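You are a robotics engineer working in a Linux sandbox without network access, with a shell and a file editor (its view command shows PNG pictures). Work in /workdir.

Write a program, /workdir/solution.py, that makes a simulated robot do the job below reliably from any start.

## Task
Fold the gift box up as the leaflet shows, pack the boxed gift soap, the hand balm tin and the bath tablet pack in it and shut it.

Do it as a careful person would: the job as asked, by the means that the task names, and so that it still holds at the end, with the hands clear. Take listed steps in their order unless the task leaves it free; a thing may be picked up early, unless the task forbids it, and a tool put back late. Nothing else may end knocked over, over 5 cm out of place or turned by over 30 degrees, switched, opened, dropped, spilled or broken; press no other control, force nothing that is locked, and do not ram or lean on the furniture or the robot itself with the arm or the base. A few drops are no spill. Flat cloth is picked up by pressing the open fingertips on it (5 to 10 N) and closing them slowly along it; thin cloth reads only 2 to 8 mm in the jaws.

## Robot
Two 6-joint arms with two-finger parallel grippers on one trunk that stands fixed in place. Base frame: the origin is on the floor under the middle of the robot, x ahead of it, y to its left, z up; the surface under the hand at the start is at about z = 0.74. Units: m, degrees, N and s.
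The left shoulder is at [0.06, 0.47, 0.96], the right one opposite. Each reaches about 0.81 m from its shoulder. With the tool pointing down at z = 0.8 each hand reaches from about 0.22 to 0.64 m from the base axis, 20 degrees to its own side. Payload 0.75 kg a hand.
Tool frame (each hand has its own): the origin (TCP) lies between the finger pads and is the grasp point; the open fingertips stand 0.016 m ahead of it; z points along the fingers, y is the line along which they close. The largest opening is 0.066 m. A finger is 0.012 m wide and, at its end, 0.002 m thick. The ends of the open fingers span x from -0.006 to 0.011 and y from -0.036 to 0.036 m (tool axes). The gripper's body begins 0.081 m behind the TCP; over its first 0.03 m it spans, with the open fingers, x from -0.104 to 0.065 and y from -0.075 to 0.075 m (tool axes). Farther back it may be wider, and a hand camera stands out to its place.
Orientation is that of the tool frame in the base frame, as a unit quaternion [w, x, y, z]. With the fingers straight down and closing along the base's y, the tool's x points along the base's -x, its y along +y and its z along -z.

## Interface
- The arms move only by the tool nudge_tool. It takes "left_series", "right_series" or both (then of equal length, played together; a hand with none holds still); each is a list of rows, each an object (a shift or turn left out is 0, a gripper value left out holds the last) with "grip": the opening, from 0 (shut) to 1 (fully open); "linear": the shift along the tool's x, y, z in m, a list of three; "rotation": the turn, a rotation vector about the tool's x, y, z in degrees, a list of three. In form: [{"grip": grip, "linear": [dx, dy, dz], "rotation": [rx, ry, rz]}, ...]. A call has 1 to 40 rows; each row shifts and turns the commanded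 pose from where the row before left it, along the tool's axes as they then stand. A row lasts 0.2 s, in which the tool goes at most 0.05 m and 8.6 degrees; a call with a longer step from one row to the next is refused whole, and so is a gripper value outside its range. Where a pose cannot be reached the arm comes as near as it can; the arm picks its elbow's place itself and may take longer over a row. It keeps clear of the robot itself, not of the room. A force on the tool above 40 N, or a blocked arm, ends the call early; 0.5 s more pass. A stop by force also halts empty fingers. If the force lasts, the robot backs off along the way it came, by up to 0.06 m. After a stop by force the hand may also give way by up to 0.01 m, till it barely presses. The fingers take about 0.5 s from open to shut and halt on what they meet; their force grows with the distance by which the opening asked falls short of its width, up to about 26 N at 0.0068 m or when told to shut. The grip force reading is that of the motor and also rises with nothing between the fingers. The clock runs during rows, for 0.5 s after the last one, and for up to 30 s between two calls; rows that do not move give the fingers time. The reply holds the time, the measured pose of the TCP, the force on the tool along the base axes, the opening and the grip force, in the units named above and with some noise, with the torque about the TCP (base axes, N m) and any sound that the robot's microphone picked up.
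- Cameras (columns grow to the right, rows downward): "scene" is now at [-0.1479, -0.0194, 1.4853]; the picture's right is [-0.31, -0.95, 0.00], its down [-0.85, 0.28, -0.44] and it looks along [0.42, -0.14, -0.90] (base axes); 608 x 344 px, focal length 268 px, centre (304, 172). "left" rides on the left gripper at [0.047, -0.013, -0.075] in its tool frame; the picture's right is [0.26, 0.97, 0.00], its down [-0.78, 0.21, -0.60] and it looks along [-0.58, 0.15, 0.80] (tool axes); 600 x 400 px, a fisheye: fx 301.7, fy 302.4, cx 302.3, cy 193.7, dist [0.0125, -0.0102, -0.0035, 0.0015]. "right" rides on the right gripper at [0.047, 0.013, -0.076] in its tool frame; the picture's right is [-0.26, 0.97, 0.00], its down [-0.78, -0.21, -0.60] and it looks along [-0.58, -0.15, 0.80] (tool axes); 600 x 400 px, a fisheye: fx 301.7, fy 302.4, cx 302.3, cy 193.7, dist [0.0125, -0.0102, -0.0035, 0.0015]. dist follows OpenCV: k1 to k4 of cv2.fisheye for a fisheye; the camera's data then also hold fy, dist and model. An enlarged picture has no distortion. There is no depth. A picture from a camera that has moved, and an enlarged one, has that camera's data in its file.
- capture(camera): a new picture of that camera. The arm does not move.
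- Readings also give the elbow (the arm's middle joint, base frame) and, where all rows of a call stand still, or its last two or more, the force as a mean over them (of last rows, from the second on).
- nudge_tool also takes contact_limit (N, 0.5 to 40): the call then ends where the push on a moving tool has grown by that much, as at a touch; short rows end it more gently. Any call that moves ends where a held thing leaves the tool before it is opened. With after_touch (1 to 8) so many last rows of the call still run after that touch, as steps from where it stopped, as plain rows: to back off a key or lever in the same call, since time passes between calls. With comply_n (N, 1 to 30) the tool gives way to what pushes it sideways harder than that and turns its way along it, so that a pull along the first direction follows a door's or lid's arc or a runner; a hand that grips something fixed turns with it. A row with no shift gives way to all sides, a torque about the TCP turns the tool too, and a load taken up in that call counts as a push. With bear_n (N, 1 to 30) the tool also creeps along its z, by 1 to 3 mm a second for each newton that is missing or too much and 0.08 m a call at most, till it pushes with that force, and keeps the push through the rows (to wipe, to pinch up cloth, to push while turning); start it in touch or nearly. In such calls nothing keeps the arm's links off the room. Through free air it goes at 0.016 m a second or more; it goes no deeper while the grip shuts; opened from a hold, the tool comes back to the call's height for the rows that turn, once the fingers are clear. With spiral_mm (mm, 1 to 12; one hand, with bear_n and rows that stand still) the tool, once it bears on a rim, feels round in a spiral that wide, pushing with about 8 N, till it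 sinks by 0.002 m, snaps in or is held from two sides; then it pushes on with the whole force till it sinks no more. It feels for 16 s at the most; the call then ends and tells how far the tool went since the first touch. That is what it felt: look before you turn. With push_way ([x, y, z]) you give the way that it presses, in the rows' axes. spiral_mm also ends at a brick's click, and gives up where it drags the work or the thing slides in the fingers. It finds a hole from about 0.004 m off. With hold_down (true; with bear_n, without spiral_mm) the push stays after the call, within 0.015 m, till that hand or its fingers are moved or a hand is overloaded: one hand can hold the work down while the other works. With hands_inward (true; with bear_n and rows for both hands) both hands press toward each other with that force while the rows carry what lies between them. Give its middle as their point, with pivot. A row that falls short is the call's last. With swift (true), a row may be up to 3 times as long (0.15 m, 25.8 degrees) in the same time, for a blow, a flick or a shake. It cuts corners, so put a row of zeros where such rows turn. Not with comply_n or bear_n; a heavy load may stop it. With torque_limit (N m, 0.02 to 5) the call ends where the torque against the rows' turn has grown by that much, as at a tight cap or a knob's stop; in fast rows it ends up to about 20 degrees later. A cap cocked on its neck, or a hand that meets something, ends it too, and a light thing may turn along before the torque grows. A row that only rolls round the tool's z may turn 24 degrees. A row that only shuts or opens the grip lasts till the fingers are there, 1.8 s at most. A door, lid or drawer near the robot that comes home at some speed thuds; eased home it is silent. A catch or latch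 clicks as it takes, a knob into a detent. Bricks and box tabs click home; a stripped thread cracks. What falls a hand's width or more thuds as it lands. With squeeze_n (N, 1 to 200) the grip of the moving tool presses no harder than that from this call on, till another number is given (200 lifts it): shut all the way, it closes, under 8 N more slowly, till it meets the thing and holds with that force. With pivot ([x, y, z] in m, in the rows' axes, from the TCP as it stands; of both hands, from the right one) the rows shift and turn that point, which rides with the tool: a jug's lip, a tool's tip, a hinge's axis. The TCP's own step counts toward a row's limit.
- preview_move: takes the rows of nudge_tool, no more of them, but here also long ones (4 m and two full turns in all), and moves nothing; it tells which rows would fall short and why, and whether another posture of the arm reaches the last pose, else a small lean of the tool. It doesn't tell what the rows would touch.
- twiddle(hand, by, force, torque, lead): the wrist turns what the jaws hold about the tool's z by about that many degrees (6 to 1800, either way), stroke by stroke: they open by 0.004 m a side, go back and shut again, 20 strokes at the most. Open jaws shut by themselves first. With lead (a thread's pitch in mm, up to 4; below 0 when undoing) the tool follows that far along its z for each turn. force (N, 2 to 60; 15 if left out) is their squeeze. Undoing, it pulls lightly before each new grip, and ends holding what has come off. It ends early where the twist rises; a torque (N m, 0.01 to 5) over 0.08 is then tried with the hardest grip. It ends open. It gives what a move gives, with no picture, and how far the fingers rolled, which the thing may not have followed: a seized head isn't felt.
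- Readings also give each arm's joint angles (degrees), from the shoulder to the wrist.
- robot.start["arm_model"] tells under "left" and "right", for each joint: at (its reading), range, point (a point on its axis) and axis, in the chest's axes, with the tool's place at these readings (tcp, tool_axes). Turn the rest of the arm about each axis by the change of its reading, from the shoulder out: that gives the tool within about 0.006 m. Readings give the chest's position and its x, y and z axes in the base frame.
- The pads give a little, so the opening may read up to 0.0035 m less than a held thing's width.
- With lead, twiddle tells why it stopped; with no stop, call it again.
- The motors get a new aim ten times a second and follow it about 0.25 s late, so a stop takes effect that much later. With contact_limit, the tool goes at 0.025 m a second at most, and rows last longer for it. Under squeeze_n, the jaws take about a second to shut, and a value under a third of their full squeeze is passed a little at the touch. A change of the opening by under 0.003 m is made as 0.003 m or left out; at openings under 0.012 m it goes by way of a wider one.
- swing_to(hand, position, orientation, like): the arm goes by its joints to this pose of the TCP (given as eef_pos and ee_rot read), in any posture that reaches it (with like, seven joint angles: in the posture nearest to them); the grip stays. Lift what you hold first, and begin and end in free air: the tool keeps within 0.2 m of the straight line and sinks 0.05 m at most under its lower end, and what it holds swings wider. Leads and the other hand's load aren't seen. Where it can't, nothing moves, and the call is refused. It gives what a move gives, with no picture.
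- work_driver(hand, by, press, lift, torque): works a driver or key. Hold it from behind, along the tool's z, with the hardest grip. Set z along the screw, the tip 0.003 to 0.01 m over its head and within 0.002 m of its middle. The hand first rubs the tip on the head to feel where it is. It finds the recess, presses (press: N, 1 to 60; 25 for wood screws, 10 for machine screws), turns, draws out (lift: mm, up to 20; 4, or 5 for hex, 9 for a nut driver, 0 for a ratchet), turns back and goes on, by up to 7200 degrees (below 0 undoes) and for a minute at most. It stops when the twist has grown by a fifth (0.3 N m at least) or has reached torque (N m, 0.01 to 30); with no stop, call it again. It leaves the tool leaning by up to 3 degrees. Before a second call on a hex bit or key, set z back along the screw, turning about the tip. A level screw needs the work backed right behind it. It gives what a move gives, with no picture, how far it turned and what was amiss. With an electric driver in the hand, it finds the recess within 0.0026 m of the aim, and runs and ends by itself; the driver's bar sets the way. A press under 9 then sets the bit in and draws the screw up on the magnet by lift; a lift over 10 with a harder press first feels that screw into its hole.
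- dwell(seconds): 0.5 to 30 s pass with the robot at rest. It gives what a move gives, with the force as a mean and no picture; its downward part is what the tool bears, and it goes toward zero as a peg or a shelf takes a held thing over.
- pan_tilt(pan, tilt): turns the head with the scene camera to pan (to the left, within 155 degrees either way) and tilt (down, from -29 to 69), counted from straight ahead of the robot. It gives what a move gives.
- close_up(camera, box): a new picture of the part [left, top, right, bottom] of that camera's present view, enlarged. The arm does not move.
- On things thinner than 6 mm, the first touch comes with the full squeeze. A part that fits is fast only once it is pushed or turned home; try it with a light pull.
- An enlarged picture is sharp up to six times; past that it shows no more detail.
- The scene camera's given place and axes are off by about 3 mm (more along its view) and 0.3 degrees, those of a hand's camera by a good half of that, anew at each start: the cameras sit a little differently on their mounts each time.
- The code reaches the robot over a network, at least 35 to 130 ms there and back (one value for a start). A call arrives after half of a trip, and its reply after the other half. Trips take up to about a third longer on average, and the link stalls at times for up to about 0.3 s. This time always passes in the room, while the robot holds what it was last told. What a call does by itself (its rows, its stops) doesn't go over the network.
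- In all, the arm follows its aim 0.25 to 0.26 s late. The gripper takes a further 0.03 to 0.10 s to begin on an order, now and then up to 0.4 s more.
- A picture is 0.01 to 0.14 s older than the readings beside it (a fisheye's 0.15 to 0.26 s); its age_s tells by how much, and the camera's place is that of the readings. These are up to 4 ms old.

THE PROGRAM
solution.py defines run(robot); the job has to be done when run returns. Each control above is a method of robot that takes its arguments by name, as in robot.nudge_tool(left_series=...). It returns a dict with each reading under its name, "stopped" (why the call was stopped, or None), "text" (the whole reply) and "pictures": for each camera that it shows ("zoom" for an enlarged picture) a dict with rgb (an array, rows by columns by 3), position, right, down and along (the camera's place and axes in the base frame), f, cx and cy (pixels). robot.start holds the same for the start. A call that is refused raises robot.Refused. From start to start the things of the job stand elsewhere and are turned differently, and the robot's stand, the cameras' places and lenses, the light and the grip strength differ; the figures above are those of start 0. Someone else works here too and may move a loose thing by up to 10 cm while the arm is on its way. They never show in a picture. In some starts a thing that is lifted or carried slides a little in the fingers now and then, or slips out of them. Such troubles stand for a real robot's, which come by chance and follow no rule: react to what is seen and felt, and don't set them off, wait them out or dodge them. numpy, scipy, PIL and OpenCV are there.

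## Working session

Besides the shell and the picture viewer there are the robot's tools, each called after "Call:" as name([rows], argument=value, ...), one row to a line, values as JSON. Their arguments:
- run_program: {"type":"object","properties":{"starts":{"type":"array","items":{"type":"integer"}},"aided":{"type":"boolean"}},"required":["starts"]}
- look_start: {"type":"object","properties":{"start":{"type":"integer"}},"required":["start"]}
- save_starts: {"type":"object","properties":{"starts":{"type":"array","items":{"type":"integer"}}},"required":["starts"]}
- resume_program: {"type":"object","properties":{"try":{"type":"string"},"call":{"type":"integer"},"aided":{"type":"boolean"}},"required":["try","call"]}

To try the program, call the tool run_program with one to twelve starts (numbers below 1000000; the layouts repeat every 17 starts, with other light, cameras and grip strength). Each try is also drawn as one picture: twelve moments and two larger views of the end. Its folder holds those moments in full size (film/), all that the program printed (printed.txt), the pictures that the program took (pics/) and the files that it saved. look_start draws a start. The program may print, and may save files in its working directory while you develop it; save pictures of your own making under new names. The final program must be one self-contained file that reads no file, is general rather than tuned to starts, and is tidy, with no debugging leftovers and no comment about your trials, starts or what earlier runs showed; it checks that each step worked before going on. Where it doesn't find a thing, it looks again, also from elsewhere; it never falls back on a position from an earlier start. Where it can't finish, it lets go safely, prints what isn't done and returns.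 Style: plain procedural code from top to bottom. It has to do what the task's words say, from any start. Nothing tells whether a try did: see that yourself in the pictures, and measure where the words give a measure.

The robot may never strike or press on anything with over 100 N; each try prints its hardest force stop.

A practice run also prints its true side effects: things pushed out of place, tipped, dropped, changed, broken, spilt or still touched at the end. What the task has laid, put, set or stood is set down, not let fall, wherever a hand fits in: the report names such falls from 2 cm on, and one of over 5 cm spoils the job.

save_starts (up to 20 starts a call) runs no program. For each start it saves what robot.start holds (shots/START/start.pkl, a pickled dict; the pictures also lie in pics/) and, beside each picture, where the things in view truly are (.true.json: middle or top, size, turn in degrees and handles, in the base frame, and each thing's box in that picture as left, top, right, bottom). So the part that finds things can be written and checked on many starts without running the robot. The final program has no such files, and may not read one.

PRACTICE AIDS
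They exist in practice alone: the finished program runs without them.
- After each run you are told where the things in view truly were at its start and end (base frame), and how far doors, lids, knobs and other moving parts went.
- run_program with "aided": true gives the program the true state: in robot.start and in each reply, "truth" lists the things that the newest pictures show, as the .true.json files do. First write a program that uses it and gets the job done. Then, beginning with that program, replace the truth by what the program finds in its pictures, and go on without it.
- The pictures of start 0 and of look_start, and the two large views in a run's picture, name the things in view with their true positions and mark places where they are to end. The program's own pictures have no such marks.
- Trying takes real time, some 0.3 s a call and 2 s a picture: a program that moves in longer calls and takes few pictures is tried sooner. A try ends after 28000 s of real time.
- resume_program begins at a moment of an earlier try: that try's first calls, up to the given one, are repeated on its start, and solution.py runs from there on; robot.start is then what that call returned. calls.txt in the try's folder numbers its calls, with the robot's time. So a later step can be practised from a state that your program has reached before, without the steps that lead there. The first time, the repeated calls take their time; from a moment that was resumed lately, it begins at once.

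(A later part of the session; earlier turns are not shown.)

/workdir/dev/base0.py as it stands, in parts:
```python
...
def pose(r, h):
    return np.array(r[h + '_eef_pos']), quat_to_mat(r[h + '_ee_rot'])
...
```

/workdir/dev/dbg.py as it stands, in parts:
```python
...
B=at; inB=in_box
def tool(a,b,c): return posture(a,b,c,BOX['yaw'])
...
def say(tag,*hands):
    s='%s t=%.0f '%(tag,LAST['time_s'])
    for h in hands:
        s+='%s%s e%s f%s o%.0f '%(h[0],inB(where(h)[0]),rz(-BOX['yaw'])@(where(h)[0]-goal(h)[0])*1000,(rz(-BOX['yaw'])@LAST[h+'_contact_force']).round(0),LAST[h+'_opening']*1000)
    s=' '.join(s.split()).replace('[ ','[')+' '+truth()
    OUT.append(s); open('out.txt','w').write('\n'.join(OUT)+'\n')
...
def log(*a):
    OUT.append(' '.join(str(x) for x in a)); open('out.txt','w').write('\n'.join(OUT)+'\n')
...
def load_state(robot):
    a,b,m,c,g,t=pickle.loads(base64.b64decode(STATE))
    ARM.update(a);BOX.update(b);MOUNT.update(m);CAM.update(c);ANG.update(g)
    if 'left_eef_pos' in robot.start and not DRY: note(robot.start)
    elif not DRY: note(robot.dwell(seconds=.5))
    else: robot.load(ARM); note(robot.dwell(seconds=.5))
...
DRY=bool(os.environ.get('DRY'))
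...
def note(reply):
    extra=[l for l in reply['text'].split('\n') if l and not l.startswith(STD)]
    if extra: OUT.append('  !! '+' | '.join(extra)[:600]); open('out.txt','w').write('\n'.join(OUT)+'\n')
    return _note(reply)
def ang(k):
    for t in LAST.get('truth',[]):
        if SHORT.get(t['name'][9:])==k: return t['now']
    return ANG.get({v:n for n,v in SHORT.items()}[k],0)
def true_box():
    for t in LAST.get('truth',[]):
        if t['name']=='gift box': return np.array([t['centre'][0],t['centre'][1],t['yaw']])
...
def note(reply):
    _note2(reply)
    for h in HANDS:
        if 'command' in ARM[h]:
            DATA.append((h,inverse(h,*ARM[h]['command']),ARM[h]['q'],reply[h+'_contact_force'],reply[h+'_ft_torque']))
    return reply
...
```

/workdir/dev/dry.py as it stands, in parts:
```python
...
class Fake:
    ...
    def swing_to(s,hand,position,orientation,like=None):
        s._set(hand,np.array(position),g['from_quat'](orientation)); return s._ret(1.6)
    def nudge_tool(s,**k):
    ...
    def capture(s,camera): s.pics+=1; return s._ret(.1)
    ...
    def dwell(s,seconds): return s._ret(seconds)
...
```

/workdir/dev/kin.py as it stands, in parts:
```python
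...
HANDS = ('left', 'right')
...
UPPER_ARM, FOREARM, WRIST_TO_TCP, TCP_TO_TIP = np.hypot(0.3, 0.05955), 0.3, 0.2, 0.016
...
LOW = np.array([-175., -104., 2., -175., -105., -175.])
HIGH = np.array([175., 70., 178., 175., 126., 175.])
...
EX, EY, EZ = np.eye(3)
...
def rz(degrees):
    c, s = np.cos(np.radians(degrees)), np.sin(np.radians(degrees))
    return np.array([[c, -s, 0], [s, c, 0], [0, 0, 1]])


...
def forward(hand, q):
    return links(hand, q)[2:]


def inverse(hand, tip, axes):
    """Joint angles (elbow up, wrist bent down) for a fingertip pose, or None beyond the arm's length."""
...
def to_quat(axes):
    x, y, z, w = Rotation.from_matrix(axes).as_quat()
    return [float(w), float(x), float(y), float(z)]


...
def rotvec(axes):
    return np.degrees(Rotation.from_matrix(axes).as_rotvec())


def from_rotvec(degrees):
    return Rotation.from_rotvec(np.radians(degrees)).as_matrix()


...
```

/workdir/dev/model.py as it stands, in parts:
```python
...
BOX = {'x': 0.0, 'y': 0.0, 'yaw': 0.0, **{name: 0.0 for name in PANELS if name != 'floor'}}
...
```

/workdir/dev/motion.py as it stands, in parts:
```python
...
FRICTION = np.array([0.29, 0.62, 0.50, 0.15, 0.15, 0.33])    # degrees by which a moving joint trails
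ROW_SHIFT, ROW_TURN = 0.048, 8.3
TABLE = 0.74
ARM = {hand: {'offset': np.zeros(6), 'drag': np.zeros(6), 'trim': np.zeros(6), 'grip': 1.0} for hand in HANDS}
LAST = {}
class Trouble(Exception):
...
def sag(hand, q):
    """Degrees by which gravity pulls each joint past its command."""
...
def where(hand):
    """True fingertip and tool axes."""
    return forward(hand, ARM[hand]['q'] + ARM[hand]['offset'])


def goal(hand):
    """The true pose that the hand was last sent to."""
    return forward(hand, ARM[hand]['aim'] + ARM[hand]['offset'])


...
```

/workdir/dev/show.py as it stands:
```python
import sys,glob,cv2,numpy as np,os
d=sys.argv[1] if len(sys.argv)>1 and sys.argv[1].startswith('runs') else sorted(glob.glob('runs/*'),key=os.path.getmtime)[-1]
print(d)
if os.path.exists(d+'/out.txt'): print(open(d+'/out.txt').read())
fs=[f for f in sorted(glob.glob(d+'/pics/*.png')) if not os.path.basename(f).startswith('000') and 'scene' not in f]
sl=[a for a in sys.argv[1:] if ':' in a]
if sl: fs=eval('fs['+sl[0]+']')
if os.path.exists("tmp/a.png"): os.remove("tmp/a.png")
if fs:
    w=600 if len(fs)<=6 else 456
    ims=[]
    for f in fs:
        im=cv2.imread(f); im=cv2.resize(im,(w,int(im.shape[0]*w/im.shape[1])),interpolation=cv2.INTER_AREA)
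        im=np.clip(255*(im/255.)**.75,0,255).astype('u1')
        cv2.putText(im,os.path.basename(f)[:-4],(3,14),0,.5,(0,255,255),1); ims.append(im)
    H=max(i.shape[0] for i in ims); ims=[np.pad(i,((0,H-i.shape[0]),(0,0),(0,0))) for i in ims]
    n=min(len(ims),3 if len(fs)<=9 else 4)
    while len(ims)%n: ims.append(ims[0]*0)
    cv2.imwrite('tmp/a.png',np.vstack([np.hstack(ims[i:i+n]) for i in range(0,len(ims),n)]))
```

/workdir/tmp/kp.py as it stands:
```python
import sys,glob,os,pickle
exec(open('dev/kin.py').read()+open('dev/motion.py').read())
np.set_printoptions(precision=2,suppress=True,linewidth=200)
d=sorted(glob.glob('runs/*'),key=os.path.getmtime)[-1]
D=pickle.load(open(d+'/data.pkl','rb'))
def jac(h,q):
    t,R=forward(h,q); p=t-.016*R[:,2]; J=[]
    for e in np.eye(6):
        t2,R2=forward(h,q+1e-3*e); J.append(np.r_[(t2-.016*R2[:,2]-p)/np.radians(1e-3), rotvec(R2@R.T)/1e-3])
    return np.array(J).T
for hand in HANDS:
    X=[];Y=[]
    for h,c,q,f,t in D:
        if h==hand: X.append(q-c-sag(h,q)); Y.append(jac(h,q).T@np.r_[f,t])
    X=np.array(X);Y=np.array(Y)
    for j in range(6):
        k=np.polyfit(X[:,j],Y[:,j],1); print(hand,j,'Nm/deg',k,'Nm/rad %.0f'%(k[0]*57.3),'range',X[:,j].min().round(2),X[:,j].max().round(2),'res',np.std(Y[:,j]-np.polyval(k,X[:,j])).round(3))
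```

```bash
cd /workdir && cat >> tmp/kp.py <<'E'
for h,c,q,f,t in D:
    if 1:
        e=q-c-sag(h,q)
        key=(h,tuple(np.round(c,2)))
        if key not in globals().setdefault('seen',set()):
            seen.add(key)
            J=jac(h,q); K=np.array([43,265,227,10,37,10.4])
            print(h[0],e,J.T@np.r_[f,t],np.array(f),np.array(t),'K->',np.linalg.solve(J.T,K*np.radians(e)).round(1))
E
python3 tmp/kp.py | tail -36
```

```text
r [ 0.39  0.31 -0.53 -0.01 -0.26  0.12] [ 0.32 -0.39 -2.09  0.27 -1.15  0.02] [5.1 1.9 2.1] [-0.01 -0.1  -0.02] K-> [10.7  2.3  4.3 -0.5  2.  -0. ]
r [ 0.01 -0.42 -0.15  0.    0.64 -0.08] [-0.25  1.77  3.79 -0.35  2.94 -0.08] [ -7.2 -12.9   0.6] [-0.09 -0.02  0.08] K-> [-1.1 -1.9  3.9 -0.1  0.   0. ]
r [ 0.04 -0.88 -0.16 -0.18 -0.07  0.2 ] [-0.18 -1.68 -1.07  0.06 -0.22  0.09] [0.8 1.  2.6] [-0.12  0.06 -0.08] K-> [ -7.4 -11.    6.9   1.9  -1.5  -0.4]
r [ 0.06 -0.78 -0.3  -0.26  0.26  0.27] [ 0.3  -0.7   0.17  0.11  0.55  0.05] [-1.7 -1.7  2.2] [-0.14  0.07 -0.04] K-> [-2.8 -4.   6.7  0.3 -0.5 -0.2]
r [ 0.06 -1.07 -0.2  -0.27  0.53  0.3 ] [ 0.18 -1.91  0.92  0.14  1.79  0.06] [-5.1 -7.7  6.5] [-0.11  0.16 -0.03] K-> [ -7.9 -11.8   9.4   1.6  -1.4  -0.3]
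r [-0.02 -1.01 -0.64  0.03  0.51  0.23] [ 0.01 -3.77 -1.79  0.09  0.05  0.03] [-0.3 -0.4  6.7] [-0.19  0.04 -0.02] K-> [ 2.1  3.1  8.8 -1.3  0.6  0.1]
r [ 0.01 -1.34 -0.41 -0.02  0.6   0.41] [ 0.19 -3.89 -0.13  0.17  1.69  0.05] [-5.1 -7.7  9.8] [-0.16  0.14 -0.02] K-> [ -6.7 -10.   11.6   1.1  -1.1  -0.3]
r [-0.02 -1.6  -0.31  0.16 -0.01  0.17] [-0.26 -7.37 -4.35  0.29 -0.73  0.02] [ 2.1  2.5 11.6] [-0.23  0.27  0.04] K-> [-13.2 -19.8  13.1   3.3  -2.5  -0.6]
r [-0.01 -2.   -0.23  0.09  0.4   0.38] [-0.22 -5.52  0.12  0.08  2.56  0.03] [ -7.7 -13.3  14.2] [-0.07  0.11 -0.01] K-> [-19.3 -29.   16.9   4.7  -3.6  -0.8]
r [ 0.02 -2.29 -0.59  0.02  0.73  0.38] [-0.48 -8.4  -1.55  0.08  2.32 -0.02] [ -6.7 -12.7  18.8] [-0.21  0.2   0.06] K-> [-14.7 -22.1  19.5   3.   -2.5  -0.6]
r [ 0.91 -2.41 -0.28  0.4   0.21  0.18] [ 0.79 -7.1  -0.7   0.45  2.57 -0.07] [ -9.3 -13.1  16.8] [0.03 0.16 0.11] K-> [-26.1 -37.   20.    6.2  -4.9  -1.1]
r [ 1.27 -2.3  -0.49  0.45  0.35  0.44] [ 1.63 -7.56 -1.03  0.72  2.59  0.01] [-10.5 -12.2  17.5] [-0.04  0.15  0.03] K-> [-21.2 -28.6  19.    4.5  -3.9  -1. ]
r [-0.24 -1.1  -1.4   0.61 -0.53 -0.33] [-0.56 -6.68 -6.36  0.19 -3.08 -0.06] [ 8.7 12.2  6.2] [-0.07  0.08  0.08] K-> [16.  23.3  8.1 -4.5  3.   0.8]
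r [-1.05 -1.02 -1.57  0.38 -0.61 -0.49] [-0.9  -8.07 -7.19  0.22 -3.15  0.  ] [ 9.  11.8  8.6] [-0.05  0.13  0.03] K-> [20.  27.4  7.3 -5.3  3.8  0.9]
r [ 0.47 -2.41 -0.39  0.25  0.51  0.26] [ 1.34 -8.21 -1.29  0.69  2.43  0.08] [-10.  -12.   18.6] [-0.02  0.14 -0.05] K-> [-21.5 -31.2  20.3   4.9  -3.9  -0.9]
r [-0.45 -2.22 -0.67  0.48  0.62 -0.48] [ 0.02 -7.72 -1.06  0.26  2.54 -0.09] [ -8.2 -13.8  17.8] [0.02 0.19 0.14] K-> [-12.5 -20.4  18.6   2.9  -2.1  -0.4]
r [-0.74 -2.37 -0.36  0.44  0.38 -0.38] [-0.85 -7.94 -1.35  0.01  2.43 -0.05] [ -6.9 -14.2  17.9] [-0.01  0.15  0.09] K-> [-23.9 -38.1  19.5   6.4  -4.3  -0.9]
r [ 0.43 -0.74 -2.13  0.43  0.03  0.1 ] [-0.29 -7.28 -6.57  0.39 -3.05  0.08] [ 7.9 12.2  7.3] [-0.05  0.1  -0.06] K-> [ 37.4  57.2   5.5 -11.3   7.3   1.6]
r [ 0.95 -1.09 -1.47  0.43 -0.64  0.52] [ 0.53 -6.89 -6.49  0.64 -2.92  0.03] [ 6.7 12.5  6.9] [0.01 0.17 0.01] K-> [14.1 23.8  8.1 -4.7  2.6  0.5]
r [-0.39 -2.17 -0.82  0.67  0.64 -0.59] [-0.1  -8.73 -1.37  0.23  2.6  -0.1 ] [ -8.4 -14.4  19.8] [0.   0.19 0.15] K-> [ -7.8 -13.2  18.3   1.5  -1.1  -0.1]
r [-0.25 -0.22 -1.36  0.14 -0.19  0.01] [-0.48 -4.63 -3.41  0.14 -1.3  -0.01] [3.1 3.5 5.8] [ 0.2  -0.01  0.01] K-> [26.7 39.3  1.3 -7.6  5.1  1.1]
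r [-0.24  0.03 -0.92  0.13 -0.46 -0.02] [-0.34 -3.92 -5.    0.16 -3.09 -0.02] [ 8.2 12.2  1.4] [ 0.15 -0.06  0.01] K-> [19.5 28.7 -1.  -5.3  3.7  0.8]
r [-0.24  0.61 -1.18  0.03  0.05  0.05] [-0.36 -1.22 -2.52  0.03 -1.89 -0.03] [ 5.5  7.7 -1.2] [0.09 0.   0.03] K-> [33.3 49.3 -5.1 -9.5  6.5  1.3]
r [-0.23  1.41 -1.09 -0.    0.35  0.05] [-1.07 -0.22 -3.26 -0.23 -3.03 -0.11] [10.  12.5 -4.9] [0.04 0.01 0.11] K-> [ 41.9  62.1 -11.1 -12.    8.4   1.7]
r [ 0.43  0.4  -0.76 -0.09  0.03  0.1 ] [ 0.15 -0.3  -2.05  0.29 -1.22  0.08] [5.4 1.5 1.7] [ 0.09 -0.1  -0.08] K-> [14.5  2.8  7.3 -0.6  3.  -0. ]
l [-0.19 -0.77  0.53  0.05 -0.04 -0.62] [ 0.4   0.12  2.4  -0.21  1.71 -0.11] [-8.1  1.5  2.3] [ 0.07  0.08 -0.13] K-> [-21.    4.3   4.9  -0.7  -4.1   0.7]
l [-0.23 -0.51 -0.67 -0.07  0.21  0.08] [-0.07 -1.1  -0.76  0.11 -0.12  0.08] [ 0.8 -0.2  2.1] [0.04 0.07 0.07] K-> [ 8.1 -1.   5.3  0.4  1.8 -0.3]
l [-0.21 -0.37 -0.67 -0.02  0.11  0.03] [ 0.07 -1.56 -0.98  0.13 -0.08  0.04] [ 0.8 -0.4  3.1] [0.05 0.11 0.02] K-> [ 9.7 -1.4  3.7  0.4  2.  -0.4]
l [-0.21 -0.47 -0.64 -0.04  0.22  0.06] [ 0.06 -1.57 -1.1   0.14 -0.18  0.04] [ 1.2 -0.5  2.9] [0.06 0.09 0.03] K-> [ 8.1 -1.1  4.8  0.4  1.8 -0.3]
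l [-0.16 -0.7  -0.41 -0.19  0.36  0.23] [-0.41 -1.81  0.24 -0.05  0.74  0.1 ] [-3.6  1.6  5.5] [0.06 0.08 0.09] K-> [ 1.   0.1  7.4  0.3  0.5 -0. ]
l [-0.18 -1.03 -0.33 -0.12  0.66  0.22] [-0.37 -4.1  -0.4  -0.07  1.18 -0.02] [-5.   2.2 11.2] [ 0.08  0.26 -0.07] K-> [-4.   1.1 11.   0.3 -0.3  0.1]
l [-0.23 -1.54 -0.03 -0.07  0.99  0.35] [-0.33 -5.2   0.92 -0.13  2.4   0.04] [-11.3   3.6  16.2] [ 0.15  0.27 -0.01] K-> [-15.6   3.2  16.7   0.1  -2.3   0.5]
l [-0.28 -2.03  0.17 -0.11  1.69  0.45] [-0.29 -7.82  0.83 -0.01  3.35  0.07] [-15.    4.5  23.7] [ 0.14  0.54 -0.03] K-> [-24.3   5.   22.6   0.   -3.5   0.8]
l [-0.33 -2.68  0.51 -0.09  2.15  0.47] [-0.39 -8.98  2.16 -0.13  4.6   0.08] [-21.4   6.3  28.9] [ 0.17  0.56 -0.02] K-> [-37.9   7.5  29.7  -0.2  -5.8   1.2]
l [ 0.37 -3.4   1.9   0.73  0.73 -0.27] [ 0.42 -1.03 -1.67  0.33 -0.82  0.03] [ 3.6 -1.9  0.3] [-0.05 -0.09  0.05] K-> [-78.2  13.5  35.2  -1.5 -14.5   2.8]
l [ 0.29  0.29 -0.54  0.13 -0.25  0.56] [ 0.26 -0.13 -1.65  0.38 -1.03  0.1 ] [ 4.7 -2.   1.1] [-0.05 -0.05  0.1 ] K-> [10.4 -2.3  4.5  0.5  1.9  0.1]
```

```bash
cd /workdir && python3 - <<'E'
s=open('dev/motion.py').read()
s=s.replace("ROW_SHIFT, ROW_TURN","STIFFNESS = np.radians([48., 265., 227., 15., 37., 10.4])    # N m for each degree of a joint's give\nROW_SHIFT, ROW_TURN",1)
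s=s.replace("ARM = {hand: {'offset': np.zeros(6), 'drag': np.zeros(6), 'trim': np.zeros(6), 'grip': 1.0} for hand in HANDS}",
"ARM = {hand: {'offset': np.zeros(6), 'drag': np.zeros(6), 'trim': np.zeros(6)} for hand in HANDS}")
a=s.index("def goal(hand)"); 
s=s[:a]+'''def pose(tip, axes, grip=None, push=(0, 0, 0)):
    """Where the fingertips are to be, the opening (0 to 1, None keeps it) and the force that they are to exert."""
    return np.array(tip, float), axes, grip, np.array(push, float)


def goal(hand):
    """The pose that the hand was last sent to."""
    return ARM[hand]['goal']


def levers(hand, q):
    """How the fingertip moves with each joint, in m a radian."""
    tip = forward(hand, q)[0]
    return np.array([(forward(hand, q + 0.01 * e)[0] - tip) / np.radians(0.01) for e in np.eye(6)])


def felt(hand):
    """The force that the fingertips exert, judged from how far the joints give."""
    arm = ARM[hand]
    give = inverse(hand, *arm['command']) + sag(hand, arm['q']) - arm['q'] - 0.7 * FRICTION * arm['drag']
    per_newton = levers(hand, arm['q']) / STIFFNESS[:, None]
    return np.linalg.lstsq(per_newton / FRICTION[:, None], give / FRICTION, rcond=None)[0]


def joints_for(hand, tip, axes):
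    q = inverse(hand, tip, axes)
    if q is None or np.any(q < LOW + 2) or np.any(q > HIGH - 2):
        raise Trouble('the %s hand cannot reach %s' % (hand, np.round(tip, 3)))
    return q - ARM[hand]['offset']


def swing(robot, hand, tip, axes):
    arm = ARM[hand]
    q = joints_for(hand, tip, axes)
    arm.update(drag=np.sign(q - arm['q']), aim=q, trim=np.zeros(6))
    arm['goal'] = pose(tip, axes, arm['goal'][2] if 'goal' in arm else 1.0)
    command = q - sag(hand, q) + FRICTION * arm['drag']
    tip, axes = arm['command'] = forward(hand, command)
    note(robot.swing_to(hand=hand, position=(tip - TCP_TO_TIP * axes[:, 2]).tolist(), orientation=to_quat(axes),
                        like=np.insert(command, 2, 0.0).tolist()))


def rows_to(hand, tip, axes, count):
    """Rows that take the hand's command to this pose."""
    tip0, axes0 = ARM[hand]['command']
    shift = (tip - TCP_TO_TIP * axes[:, 2]) - (tip0 - TCP_TO_TIP * axes0[:, 2])
    spin = rotvec(axes0.T @ axes)
    ARM[hand]['command'] = (tip, axes)
    return [{'linear': ((axes0 @ from_rotvec(spin * k / count)).T @ shift / count).tolist(),
             'rotation': (spin / count).tolist(), 'grip': float(goal(hand)[2])} for k in range(count)]


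def play(robot, **paths):
    """Follow poses, one a row, leading each joint by its friction, its sag and its give under the push."""
    series = {hand: [] for hand in paths}
    for k in range(max(len(path) for path in paths.values())):
        commands, count = {}, 1
        for hand, path in paths.items():
            arm = ARM[hand]
            tip, axes, grip, push = path[min(k, len(path) - 1)]
            q = joints_for(hand, tip, axes)
            aim = q + (levers(hand, q) @ push / STIFFNESS if push.any() else 0)
            arm['drag'] = np.clip(arm['drag'] + (aim - arm['aim']) / 0.1, -1, 1)
            arm['aim'], arm['goal'] = aim, (tip, axes, goal(hand)[2] if grip is None else grip, push)
            tip, axes = commands[hand] = forward(hand, aim - sag(hand, q) + FRICTION * arm['drag'] + arm['trim'])
            tip0, axes0 = arm['command']
            shift = np.linalg.norm(tip - tip0 - TCP_TO_TIP * (axes[:, 2] - axes0[:, 2]))
            count = max(count, int(np.ceil(max(shift / ROW_SHIFT, np.linalg.norm(rotvec(axes0.T @ axes)) / ROW_TURN))))
        for hand in paths:
            series[hand] += rows_to(hand, *commands[hand], count)
    total = len(next(iter(series.values())))
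    for first in range(0, total, 40):
        reply = note(robot.nudge_tool(**{hand + '_series': rows[first:first + 40] for hand, rows in series.items()}))
        if reply['stopped']:
            raise Trouble(reply['stopped'])


def line(start, end, step=0.03, spin=7.0):
    """Poses along the straight way between two poses."""
    way = rotvec(start[1].T @ end[1])
    count = max(1, int(np.ceil(max(np.linalg.norm(end[0] - start[0]) / step, np.linalg.norm(way) / spin,
                                   np.linalg.norm((end[3] - start[3]) * [1, 1, 0.2]) / 1.0))))
    return [(start[0] + (end[0] - start[0]) * k / count, start[1] @ from_rotvec(way * k / count), end[2],
             start[3] + (end[3] - start[3]) * k / count) for k in range(1, count + 1)]


def route(hand, poses, step=0.03, spin=7.0):
    path = [goal(hand)]
    for target in poses:
        path += line(path[-1], pose(*target), step, spin)
    return path[1:]


def move(robot, hand, *poses, step=0.03):
    play(robot, **{hand: route(hand, poses, step)})


def settle(robot, hand, within=0.001):
    """In free air, take out what is left between the hand and its goal."""
    arm = ARM[hand]
    for _ in range(3):
        if np.linalg.norm(where(hand)[0] - goal(hand)[0]) < within:
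            break
        miss = arm['aim'] - arm['q']
        arm['trim'] = np.clip(arm['trim'] + np.where(miss * arm['drag'] > 0, miss, 0), -0.4, 0.4)
        arm['drag'] = np.where(np.abs(miss) > 0.08, np.sign(miss), arm['drag'])
        play(robot, **{hand: [goal(hand)]})
'''
open('dev/motion.py','w').write(s)
s=open('dev/dbg.py').read()
s=s.replace("f%s o%.0f '","f%s F%s o%.0f '").replace(".round(0),LAST[h+'_opening']",".round(0),rz(-BOX['yaw'])@felt(h),LAST[h+'_opening']")
s=s.replace("ARM.update(a);","ARM.update(a);[ARM[h].setdefault('goal',pose(*forward(h,ARM[h]['aim']+ARM[h]['offset']),1.0)) for h in HANDS];")
s+='''
GAUGE={}
def follow_truth():
    t=true_box()
    if t is None: return
    if 'd' not in GAUGE: GAUGE['d']=np.array([BOX['x'],BOX['y'],BOX['yaw']])-t
    BOX['x'],BOX['y'],BOX['yaw']=t+GAUGE['d']
def F(x,y,z): return rz(BOX['yaw'])@np.array([x,y,z],float)
'''
open('dev/dbg.py','w').write(s)
E
cat > dev/e3.py <<'E'
def run(robot):
    load_state(robot); follow_truth()
    Rr=tool(0,-25,-90)
    swing(robot,'right',B(-20,-20,80),Rr)
    swing(robot,'left',B(110,25,80),tool(8,20,90))
    move(robot,'right',(B(-20,-20,12),Rr,1))
    move(robot,'right',(B(-20,-20,6),Rr),(B(-20,-20,6),Rr,1,F(0,0,-15)),step=.005); say('hold','right')
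    robot.capture(camera='scene')
    Y=25
    for lx,ly,N in [(8,5,2),(8,5,4),(15,5,4),(8,5,6)]:
        follow_truth()
        Rl=tool(lx,ly,90)
        def pad(x,z,f=(0,0,0),R=Rl): 
            y=R[:,1]*np.sign(R[:,1]@EX); return (B(x,Y,z)-y*.033,R,1,F(*f))
        move(robot,'left',pad(147,20)); settle(robot,'left')
        move(robot,'left',pad(147,-2),step=.004); say('V%s down'%[lx,ly,N],'left')
        move(robot,'left',pad(140.5,-2),pad(140.5,-2,(-N,0,0)),step=.003); say('in','left','right')
        def arc(a,N=N):
            c,s=np.cos(np.radians(a)),np.sin(np.radians(a))
            return pad(86.5+54*c,54*s-1,(-N*c-1*s,0,-N*s+1*c))
        for a in (3,6,10,15,20):
            move(robot,'left',arc(a),step=.003); say('%d'%a,'left')
        if DRY or ang('R')>8:
            robot.capture(camera='left')
            for a in (30,45):
                move(robot,'left',arc(a,2),step=.006); say('%d'%a,'left')
            p=pad(160,45); move(robot,'left',p,step=.01); say('back','left')
            note(robot.dwell(seconds=3)); say('wait')
            robot.capture(camera='left')
            if not DRY: break
E
./mk e3 013_start9 cal
```

```text
resume 013_start9 call ['31'] 35.0
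dry ok: calls 62 pictures 9 time 73
```

Call:
resume_program(try="013_start9", call=31, aided=true)

```text
start 9: the program ran to its end; ended at 72 s after 30 calls; force stops 0; side effects: gift is still touched; picture: runs/018_start9/film.png
truly, at the start (base frame, m): gift box middle [0.376, 0.08, 0.741], turned 3.0 degrees; boxed gift soap middle [0.308, -0.243, 0.751], turned 0.0 degrees; gift box inside top [0.376, 0.082, 0.743], turned 3.0 degrees; hand balm tin middle [0.596, -0.162, 0.75], turned -147.0 degrees; bath tablet pack middle [0.437, -0.194, 0.75], turned 147.0 degrees; gift box inner wall middle [0.386, -0.087, 0.741], turned to -0.0 degrees (shut 90.0, open 0.0); gift box left side middle [0.263, 0.073, 0.741], turned to -0.0 degrees (shut 90.0, open 0.0); gift box left front ear middle [0.27, -0.034, 0.741], turned to -0.0 degrees (shut 90.0, open 0.0); gift box wall top middle [0.384, -0.058, 0.741], turned to -0.0 degrees (shut 90.0, open 0.0); gift box left back ear middle [0.257, 0.181, 0.741], turned to 0.0 degrees (shut 90.0, open 0.0); gift box front wall middle [0.383, -0.028, 0.741], turned to -0.0 degrees (shut 90.0, open 0.0); gift box back wall middle [0.37, 0.188, 0.741], turned to -0.0 degrees (shut 90.0, open 0.0); gift box right front ear middle [0.495, -0.021, 0.741], turned to -0.0 degrees (shut 90.0, open 0.0); gift box right side middle [0.489, 0.087, 0.741], turned to -0.0 degrees (shut 90.0, open 0.0); gift box left lid wing middle [0.262, 0.288, 0.741], turned to 0.0 degrees (shut 90.0, open 0.0); gift box right back ear middle [0.483, 0.194, 0.741], turned to 0.0 degrees (shut 90.0, open 0.0)
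truly, at the end (base frame, m): gift box middle [0.371, 0.079, 0.741], turned 5.0 degrees; boxed gift soap middle [0.308, -0.243, 0.751], turned 0.0 degrees; gift box inside top [0.371, 0.081, 0.743], turned 5.0 degrees; hand balm tin middle [0.596, -0.162, 0.75], turned -147.0 degrees; bath tablet pack middle [0.437, -0.194, 0.75], turned 147.0 degrees; gift box right side middle [0.484, 0.089, 0.742], turned to 0.0 degrees (shut 90.0, open 0.0); gift box front wall middle [0.381, -0.029, 0.742], turned to 0.1 degrees (shut 90.0, open 0.0); gift box left side middle [0.259, 0.069, 0.742], turned to 0.0 degrees (shut 90.0, open 0.0); gift box right back ear middle [0.474, 0.196, 0.742], turned to 0.0 degrees (shut 90.0, open 0.0); gift box wall top middle [0.384, -0.059, 0.742], turned to -0.0 degrees (shut 90.0, open 0.0); gift box left front ear middle [0.268, -0.038, 0.742], turned to 0.0 degrees (shut 90.0, open 0.0); gift box back wall middle [0.362, 0.187, 0.741], turned to 0.0 degrees (shut 90.0, open 0.0); gift box inner wall middle [0.386, -0.088, 0.742], turned to -0.0 degrees (shut 90.0, open 0.0); gift box right front ear middle [0.494, -0.018, 0.742], turned to 0.0 degrees (shut 90.0, open 0.0); gift box left back ear middle [0.249, 0.176, 0.742], turned to 0.0 degrees (shut 90.0, open 0.0); gift box right lid wing middle [0.454, 0.302, 0.742], turned to 0.0 degrees (shut 90.0, open 0.0)
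truly, parts that move: gift box inner wall turns from 90 (shut) to 0 (open) degrees: -0 at the start, -0 to -0 on the way, -0 at the end; gift box left side turns from 90 (shut) to 0 (open) degrees: -0 at the start, -0 to -0 on the way, 0 at the end; gift box left front ear turns from 90 (shut) to 0 (open) degrees: -0 at the start, -0 to -0 on the way, 0 at the end; gift box wall top turns from 90 (shut) to 0 (open) degrees: -0 at the start, -0 to -0 on the way, -0 at the end; gift box left back ear turns from 90 (shut) to 0 (open) degrees: 0 at the start, 0 to 0 on the way, 0 at the end; gift box front wall turns from 90 (shut) to 0 (open) degrees: -0 at the start, -0 to 0.1 on the way, 0.1 at the end; gift box back wall turns from 90 (shut) to 0 (open) degrees: -0 at the start, -0 to -0 on the way, 0 at the end; gift box right front ear turns from 90 (shut) to 0 (open) degrees: -0 at the start, -0 to -0 on the way, 0 at the end
```

```bash
cd /workdir && python3 dev/show.py
```

```text
runs/018_start9
hold t=42 r[-23.2 -21.6 4.2] e[-3.2 -1.6 -1.8] f[4. 6. 15.] F[-1. -1.9 -6.7] o66 box=[0.376, 0.08, 0.741] 3.0 0
V[8, 5, 2] down t=48 l[114.1 26.6 3.1] e[-0.2 1.6 0.5] f[-1. 2. 5.] F[0.3 -0.3 -1.1] o66 box=[0.376, 0.079, 0.741] 3.0 0
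in t=50 l[108.9 25.8 3.5] e[1. 0.8 0.9] f[12. -6. 1.] F[-2.2 -0.2 -4.8] o66 r[-23.3 -21.7 4.2] e[-3.3 -1.7 -1.8] f[3. 4. 15.] F[-1. -1.9 -7. ] o66 
3 t=50 l[104.7 25.3 4.2] e[-3. 0.3 -2.2] f[5. -1. -5.] F[-1.2 -0.6 -3.9] o66 box=[0.375, 0.079, 0.741] 4.0 0
6 t=51 l[104.7 25.3 4.6] e[-2.9 0.3 -4.7] f[13. -7. -4.] F[-1.6 -0.2 -3.4] o66 
10 t=52 l[104.5 25.3 7.8] e[-2.5 0.3 -5.2] f[14. -8. -6.] F[-2.1 0.2 -3.2] o66 R=4
15 t=53 l[92.9 18.5 12.3] e[-13. -6.5 -5.2] f[9. -9. -4.] F[-1. 1.2 1.2] o66 box=[0.374, 0.079, 0.741] 4.0 0 R=0
20 t=54 l[90. 17.6 16.1] e[-14.6 -7.4 -6. ] f[10. -8. -5.] F[-0.8 1.3 1.4] o66 
V[8, 5, 4] down t=57 l[115.1 25.6 2.9] e[0.7 0.6 0.3] f[-5. 3. 5.] F[-0.7 0.7 0.5] o66 
in t=59 l[105.9 24.7 3.7] e[-2. -0.3 1.1] f[8. -0. 4.] F[-3.4 -0.6 -5.9] o66 r[-22.9 -21.6 3.8] e[-4.7 -2.8 -2.2] f[-0. 3. 18.] F[0.1 -0. -7.6] o66 
3 t=60 l[104. 25.4 4.8] e[-3.8 0.4 -1.6] f[5. 3. -4.] F[-2.7 -1.1 -5.8] o66 box=[0.373, 0.078, 0.741] 4.0 0
6 t=61 l[104.2 25.2 5.6] e[-3.4 0.2 -3.6] f[14. -5. -5.] F[-3. -0.9 -5.7] o66 R=2
10 t=62 l[103.8 25.4 8.7] e[-3.2 0.4 -4.3] f[16. -7. -6.] F[-3.6 -0.3 -5.5] o66 box=[0.373, 0.078, 0.741] 5.0 0 R=5
15 t=63 l[103.2 26. 12.5] e[-2.8 1. -5.1] f[16. -7. -4.] F[-3.4 -0.6 -6.4] o66 box=[0.372, 0.079, 0.741] 5.0 0 R=9
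20 t=64 l[102.2 27. 15.7] e[-2.4 2. -6.3] f[18. -8. -6.] F[-3.9 -0.2 -6.7] o66 R=13
30 t=65 l[89.3 19.5 23.7] e[-11.2 -5.5 -6.9] f[8. -10. -4.] F[0.3 -0.1 0.1] o66 box=[0.371, 0.079, 0.741] 5.0 0 R=0
45 t=66 l[79.9 20. 34.7] e[-12.1 -5. -7. ] f[9. -8. -3.] F[-0.4 0.5 0.7] o66 
back t=68 l[128.8 26.6 49.8] e[1.5 1.6 0.3] f[-11. 9. 1.] F[-0.4 0.3 -1. ] o66 
wait t=72 
```

```bash
cd /workdir && cat > dev/e5.py <<'E'
def run(robot):
    load_state(robot); follow_truth()
    h='left'; Y=0
    def P(xi,th,g,gc,W=0,z=3):
        R=tool(-th,0,90); j=R[:,1]*np.sign(R[:,1]@EX)
        return (B(xi,Y,z+2*np.sin(np.radians(max(th,0))))+j*g/2000,R,gc/66,F(0,0,-W))
    swing(robot,h,*P(77,-3.5,66,66,0,60)[:2])
    move(robot,h,P(77,-3.5,66,66,0,10)); settle(robot,h); say('above',h)
    move(robot,h,P(77,-3.5,66,66,0,2),P(77,-3.5,66,66,12,2),step=.004); say('down',h)
    move(robot,h,P(77,-3.5,62,62,12,2)); say('62',h)
    move(robot,h,P(77,-2,62,62,18,2),P(77,-2,62,58,18,2)); say('58',h); robot.capture(camera=h)
    for th,gc in [(2,58),(6,58),(12,58),(20,58),(28,55),(36,55),(44,55)]:
        g=LAST[h+'_opening']*1000
        move(robot,h,P(77,th,g,gc,18,2),step=.005); say('th%d'%th,h)
        if th in (12,28,44): robot.capture(camera=h)
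    move(robot,h,P(77,44,g,66,18,2)); say('open',h)
    move(robot,h,P(77,10,66,66,10,2)); say('back',h)
    move(robot,h,P(77,0,66,66,0,60)); say('up',h)
    note(robot.dwell(seconds=3)); say('wait')
    robot.capture(camera=h)
E
./mk e5 013_start9 cal
```

```text
resume 013_start9 call ['31'] 35.0
    q = joints_for(hand, tip, axes)
  File "solution.py", line 169, in joints_for
    raise Trouble('the %s hand cannot reach %s' % (hand, np.round(tip, 3)))
<run_path>.Trouble: the left hand cannot reach [0.5 0.1 0.8]
```

Call:
resume_program(try="013_start9", call=31, aided=true)

```text
start 9: the program crashed; ended at 50 s after 16 calls; force stops 0; side effects: gift is still touched; picture: runs/019_start9/film.png
truly, at the start (base frame, m): gift box middle [0.376, 0.08, 0.741], turned 3.0 degrees; boxed gift soap middle [0.308, -0.243, 0.751], turned 0.0 degrees; gift box inside top [0.376, 0.082, 0.743], turned 3.0 degrees; hand balm tin middle [0.596, -0.162, 0.75], turned -147.0 degrees; bath tablet pack middle [0.437, -0.194, 0.75], turned 147.0 degrees; gift box inner wall middle [0.386, -0.087, 0.741], turned to -0.0 degrees (shut 90.0, open 0.0); gift box left side middle [0.263, 0.073, 0.741], turned to -0.0 degrees (shut 90.0, open 0.0); gift box left front ear middle [0.27, -0.034, 0.741], turned to -0.0 degrees (shut 90.0, open 0.0); gift box wall top middle [0.384, -0.058, 0.741], turned to -0.0 degrees (shut 90.0, open 0.0); gift box left back ear middle [0.257, 0.181, 0.741], turned to 0.0 degrees (shut 90.0, open 0.0); gift box front wall middle [0.383, -0.028, 0.741], turned to -0.0 degrees (shut 90.0, open 0.0); gift box back wall middle [0.37, 0.188, 0.741], turned to -0.0 degrees (shut 90.0, open 0.0); gift box right front ear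 middle [0.495, -0.021, 0.741], turned to -0.0 degrees (shut 90.0, open 0.0); gift box right side middle [0.489, 0.087, 0.741], turned to -0.0 degrees (shut 90.0, open 0.0); gift box left lid wing middle [0.262, 0.288, 0.741], turned to 0.0 degrees (shut 90.0, open 0.0); gift box right back ear middle [0.483, 0.194, 0.741], turned to 0.0 degrees (shut 90.0, open 0.0)
truly, at the end (base frame, m): gift box middle [0.371, 0.083, 0.741], turned 4.0 degrees; boxed gift soap middle [0.308, -0.243, 0.751], turned 0.0 degrees; gift box inside top [0.371, 0.085, 0.743], turned 4.0 degrees; hand balm tin middle [0.596, -0.162, 0.75], turned -147.0 degrees; bath tablet pack middle [0.437, -0.194, 0.75], turned 147.0 degrees; gift box right side middle [0.484, 0.091, 0.742], turned to 0.8 degrees (shut 90.0, open 0.0); gift box right back ear middle [0.477, 0.198, 0.742], turned to 0.0 degrees (shut 90.0, open 0.0); gift box right front ear middle [0.491, -0.017, 0.742], turned to 0.0 degrees (shut 90.0, open 0.0); gift box back wall middle [0.364, 0.191, 0.741], turned to 0.0 degrees (shut 90.0, open 0.0); gift box front wall middle [0.379, -0.025, 0.742], turned to 0.0 degrees (shut 90.0, open 0.0); gift box wall top middle [0.381, -0.055, 0.742], turned to -0.0 degrees (shut 90.0, open 0.0); gift box inner wall middle [0.383, -0.084, 0.742], turned to -0.0 degrees (shut 90.0, open 0.0); gift box left side middle [0.258, 0.075, 0.742], turned to 0.0 degrees (shut 90.0, open 0.0); gift box right lid wing middle [0.459, 0.304, 0.742], turned to 0.0 degrees (shut 90.0, open 0.0); gift box lid middle [0.357, 0.294, 0.742], turned to -0.0 degrees (shut 90.0, open 0.0); gift box left back ear middle [0.251, 0.183, 0.742], turned to 0.0 degrees (shut 90.0, open 0.0)
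truly, parts that move: gift box inner wall turns from 90 (shut) to 0 (open) degrees: -0 at the start, -0 to -0 on the way, -0 at the end; gift box left side turns from 90 (shut) to 0 (open) degrees: -0 at the start, -0 to -0 on the way, 0 at the end; gift box left front ear turns from 90 (shut) to 0 (open) degrees: -0 at the start, -0 to -0 on the way, 0 at the end; gift box wall top turns from 90 (shut) to 0 (open) degrees: -0 at the start, -0 to -0 on the way, -0 at the end; gift box left back ear turns from 90 (shut) to 0 (open) degrees: 0 at the start, 0 to 0 on the way, 0 at the end; gift box front wall turns from 90 (shut) to 0 (open) degrees: -0 at the start, -0 to -0 on the way, 0 at the end; gift box back wall turns from 90 (shut) to 0 (open) degrees: -0 at the start, -0 to -0 on the way, 0 at the end; gift box right front ear turns from 90 (shut) to 0 (open) degrees: -0 at the start, -0 to -0 on the way, 0 at the end
Traceback (most recent call last):
  File "solution.py", line 631, in run
    move(robot,h,P(77,th,g,gc,18,2),step=.005); say('th%d'%th,h)
    ~~~~^^^^^^^^^^^^^^^^^^^^^^^^^^^^^^^^^^^^^^
  File "solution.py", line 236, in move
    play(robot, **{hand: route(hand, poses, step)})
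    ~~~~^^^^^^^^^^^^^^^^^^^^^^^^^^^^^^^^^^^^^^^^^^^
  File "solution.py", line 202, in play
    q = joints_for(hand, tip, axes)
  File "solution.py", line 169, in joints_for
    raise Trouble('the %s hand cannot reach %s' % (hand, np.round(tip, 3)))
<run_path>.Trouble: the left hand cannot reach [0.5 0.1 0.8]
```

```bash
cd /workdir && python3 dev/show.py
```

```text
runs/019_start9
above t=41 l[111.1 -0.3 7.9] e[1.1 -0.3 -0.1] f[3. -1. -3.] F[0.3 -0.3 0.6] o66 box=[0.376, 0.08, 0.741] 3.0 0
down t=43 l[111.5 0.1 -0.2] e[1.5 0.1 -0.2] f[-1. 2. 11.] F[-1. 0.5 -8.9] o66 
62 t=44 l[111.4 0.4 -0.1] e[3.4 0.4 -0.2] f[9. -7. 6.] F[-0.7 0.2 -9.7] o62 box=[0.377, 0.08, 0.741] 3.0 0
58 t=45 l[108.8 1.3 0.2] e[0.8 1.3 -0.7] f[9. -8. 12.] F[-0.7 0.7 -15.4] o59 box=[0.376, 0.081, 0.741] 3.0 0
th2 t=46 l[107.7 2.7 2.1] e[1.1 2.7 -1. ] f[9. -8. 10.] F[0. 0.5 -15.4] o59 box=[0.374, 0.082, 0.741] 4.0 0 R=4
th6 t=47 l[106.5 3.2 4. ] e[0.2 3.2 -1.3] f[8. -9. 10.] F[0.5 0.1 -11. ] o58 R=1
th12 t=48 l[103.4 4.5 6.9] e[-1.7 4.5 -1.5] f[9. -8. 10.] F[-1.3 1.6 0.1] o57 box=[0.372, 0.083, 0.741] 4.0 0
th20 t=49 l[101.7 5.1 10.7] e[-2.1 5.1 -1.8] f[9. -7. 11.] F[-1.6 0.8 0.5] o56 
th28 t=50 l[99.3 5.4 14.4] e[-2.6 5.4 -1.8] f[9. -5. 12.] F[-1.5 0.3 -0.6] o56 box=[0.371, 0.083, 0.741] 4.0 0
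```

View /workdir/tmp/a.png

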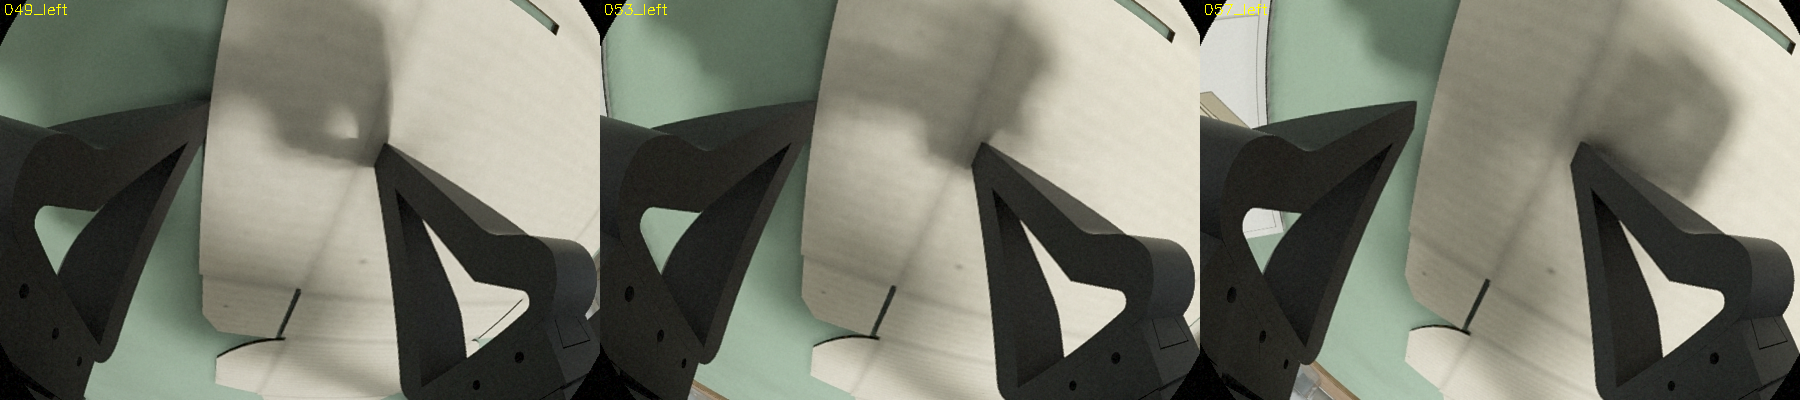

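```bash
cd /workdir && cat > dev/e5.py <<'E'
def run(robot):
    load_state(robot); follow_truth()
    h='left'; Y=0
    def P(xi,th,g,gc,W=0,z=3):
        R=tool(-th,0,-90); j=R[:,1]*np.sign(R[:,1]@EX)
        return (B(xi,Y,z+2*np.sin(np.radians(max(th,0))))+j*g/2000,R,gc/66,F(0,0,-W))
    xi=75
    swing(robot,h,*P(xi,-2,66,66,0,60)[:2])
    move(robot,h,P(xi,-2,66,66,0,10)); settle(robot,h); say('above',h)
    move(robot,h,P(xi,-2,66,66,0,2),P(xi,-2,66,66,18,2),step=.004); say('down',h)
    move(robot,h,P(xi,-2,63,63,18,2)); say('63',h)
    move(robot,h,P(xi,-2,63,59,18,2)); say('59',h); robot.capture(camera=h)
    for th,gc in [(2,59),(6,59),(12,56),(20,56),(28,56),(36,53),(44,53)]:
        g=LAST[h+'_opening']*1000
        move(robot,h,P(xi,th,g,gc,20,2),step=.005); say('th%d'%th,h); log(LAST[h+'_grasp_force'])
        if th in (12,28,44): robot.capture(camera=h)
    move(robot,h,P(xi,44,g,66,18,2)); say('open',h)
    move(robot,h,P(xi,10,66,66,10,2)); say('back',h)
    move(robot,h,P(xi,0,66,66,0,60)); say('up',h)
    note(robot.dwell(seconds=3)); say('wait')
    robot.capture(camera=h)
E
./mk e5 013_start9 cal
```

```text
resume 013_start9 call ['31'] 35.0
dry ok: calls 22 pictures 5 time 20
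```

Call:
resume_program(try="013_start9", call=31, aided=true)

```text
start 9: the program ran to its end; ended at 64 s after 24 calls; force stops 0; side effects: none; picture: runs/020_start9/film.png
truly, at the start (base frame, m): gift box middle [0.376, 0.08, 0.741], turned 3.0 degrees; boxed gift soap middle [0.308, -0.243, 0.751], turned 0.0 degrees; gift box inside top [0.376, 0.082, 0.743], turned 3.0 degrees; hand balm tin middle [0.596, -0.162, 0.75], turned -147.0 degrees; bath tablet pack middle [0.437, -0.194, 0.75], turned 147.0 degrees; gift box inner wall middle [0.386, -0.087, 0.741], turned to -0.0 degrees (shut 90.0, open 0.0); gift box left side middle [0.263, 0.073, 0.741], turned to -0.0 degrees (shut 90.0, open 0.0); gift box left front ear middle [0.27, -0.034, 0.741], turned to -0.0 degrees (shut 90.0, open 0.0); gift box wall top middle [0.384, -0.058, 0.741], turned to -0.0 degrees (shut 90.0, open 0.0); gift box left back ear middle [0.257, 0.181, 0.741], turned to 0.0 degrees (shut 90.0, open 0.0); gift box front wall middle [0.383, -0.028, 0.741], turned to -0.0 degrees (shut 90.0, open 0.0); gift box back wall middle [0.37, 0.188, 0.741], turned to -0.0 degrees (shut 90.0, open 0.0); gift box right front ear middle [0.495, -0.021, 0.741], turned to -0.0 degrees (shut 90.0, open 0.0); gift box right side middle [0.489, 0.087, 0.741], turned to -0.0 degrees (shut 90.0, open 0.0); gift box left lid wing middle [0.262, 0.288, 0.741], turned to 0.0 degrees (shut 90.0, open 0.0); gift box right back ear middle [0.483, 0.194, 0.741], turned to 0.0 degrees (shut 90.0, open 0.0)
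truly, at the end (base frame, m): gift box middle [0.37, 0.082, 0.742], turned 4.0 degrees; boxed gift soap middle [0.308, -0.243, 0.751], turned 0.0 degrees; gift box inside top [0.37, 0.084, 0.743], turned 4.0 degrees; hand balm tin middle [0.596, -0.162, 0.75], turned -147.0 degrees; bath tablet pack middle [0.437, -0.194, 0.75], turned 147.0 degrees; gift box right side middle [0.483, 0.09, 0.742], turned to 0.5 degrees (shut 90.0, open 0.0); gift box right front ear middle [0.49, -0.018, 0.742], turned to 0.0 degrees (shut 90.0, open 0.0); gift box right back ear middle [0.475, 0.197, 0.742], turned to 0.0 degrees (shut 90.0, open 0.0); gift box front wall middle [0.377, -0.026, 0.742], turned to 0.0 degrees (shut 90.0, open 0.0); gift box back wall middle [0.362, 0.19, 0.742], turned to 0.0 degrees (shut 90.0, open 0.0); gift box wall top middle [0.379, -0.056, 0.742], turned to -0.0 degrees (shut 90.0, open 0.0); gift box inner wall middle [0.381, -0.085, 0.742], turned to -0.0 degrees (shut 90.0, open 0.0); gift box right lid wing middle [0.457, 0.303, 0.742], turned to 0.0 degrees (shut 90.0, open 0.0); gift box left side middle [0.257, 0.074, 0.742], turned to 0.0 degrees (shut 90.0, open 0.0); gift box lid middle [0.355, 0.293, 0.742], turned to -0.0 degrees (shut 90.0, open 0.0); gift box left front ear middle [0.265, -0.033, 0.742], turned to 0.0 degrees (shut 90.0, open 0.0)
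truly, parts that move: gift box inner wall turns from 90 (shut) to 0 (open) degrees: -0 at the start, -0 to -0 on the way, -0 at the end; gift box left side turns from 90 (shut) to 0 (open) degrees: -0 at the start, -0 to -0 on the way, 0 at the end; gift box left front ear turns from 90 (shut) to 0 (open) degrees: -0 at the start, -0 to -0 on the way, 0 at the end; gift box wall top turns from 90 (shut) to 0 (open) degrees: -0 at the start, -0 to -0 on the way, -0 at the end; gift box left back ear turns from 90 (shut) to 0 (open) degrees: 0 at the start, 0 to 0 on the way, 0 at the end; gift box front wall turns from 90 (shut) to 0 (open) degrees: -0 at the start, -0 to -0 on the way, 0 at the end; gift box back wall turns from 90 (shut) to 0 (open) degrees: -0 at the start, -0 to -0 on the way, 0 at the end; gift box right front ear turns from 90 (shut) to 0 (open) degrees: -0 at the start, -0 to -0 on the way, 0 at the end
```

```bash
cd /workdir && python3 dev/show.py
```

```text
runs/020_start9
above t=41 l[106.8 1.4 4.6] e[-1.2 1.4 -4.2] f[10. -10. -5.] F[1. -0.6 0.9] o66 box=[0.376, 0.08, 0.741] 3.0 0
down t=43 l[108. 1.8 -0. ] e[-0. 1.8 -0.9] f[-1. -1. 18.] F[-0.1 0.4 -17.9] o66 
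63 t=44 l[106.9 1.4 0.2] e[0.5 1.4 -0.7] f[9. -9. 11.] F[0. -0.1 -16. ] o64 
59 t=50 l[106.7 1.5 0.3] e[0.3 1.5 -0.6] f[7. -8. 11.] F[-0.1 -0. -15.7] o63 
th2 t=51 l[106.5 2.1 2.3] e[-0.1 2.1 -0.8] f[10. -9. 12.] F[-0.3 0.5 -16.9] o63 box=[0.375, 0.08, 0.741] 4.0 0 R=5
7.9
th6 t=51 l[103.5 3.2 4.1] e[-2.6 3.2 -1.4] f[8. -6. 12.] F[0.6 0.2 -12.5] o58 box=[0.373, 0.081, 0.741] 4.0 0 R=0
0.0
th12 t=52 l[101.2 4. 6.8] e[-1.9 4. -1.6] f[9. -8. 13.] F[0.2 0.1 -4.8] o57 box=[0.372, 0.081, 0.741] 4.0 0
0.1
th20 t=53 l[99.1 5.1 10.8] e[-2.6 5.1 -1.6] f[8. -6. 12.] F[-2. 1.2 -1.2] o56 box=[0.371, 0.082, 0.741] 4.0 0
0.1
th28 t=54 l[96.9 5.5 14.8] e[-3. 5.5 -1.4] f[7. -5. 14.] F[-2.2 0.9 0.3] o56 
0.0
th36 t=56 l[92.5 5.3 16.6] e[-5.2 5.3 -3.1] f[6. -4. 15.] F[-0.8 -0.4 -2.6] o50 
0.0
th44 t=56 l[89.9 4.9 19.2] e[-3.2 4.9 -1.7] f[3. -2. 25.] F[-1.3 -0.3 -3.6] o49 
0.0
open t=57 l[94.2 5.1 24.2] e[1.1 5.1 3.4] f[3. 4. 16.] F[-1.8 -0.3 -4.6] o62 
back t=59 l[103. 4. 6.7] e[-4.5 4. -1.4] f[-9. 10. 14.] F[1.7 -1.4 -7.3] o66 box=[0.37, 0.082, 0.741] 4.0 0
up t=60 l[111. 2.7 63.3] e[3. 2.7 3.3] f[-10. 9. 2.] F[-0.4 -0. -0.6] o66 box=[0.37, 0.082, 0.742] 4.0 0
wait t=64 
```

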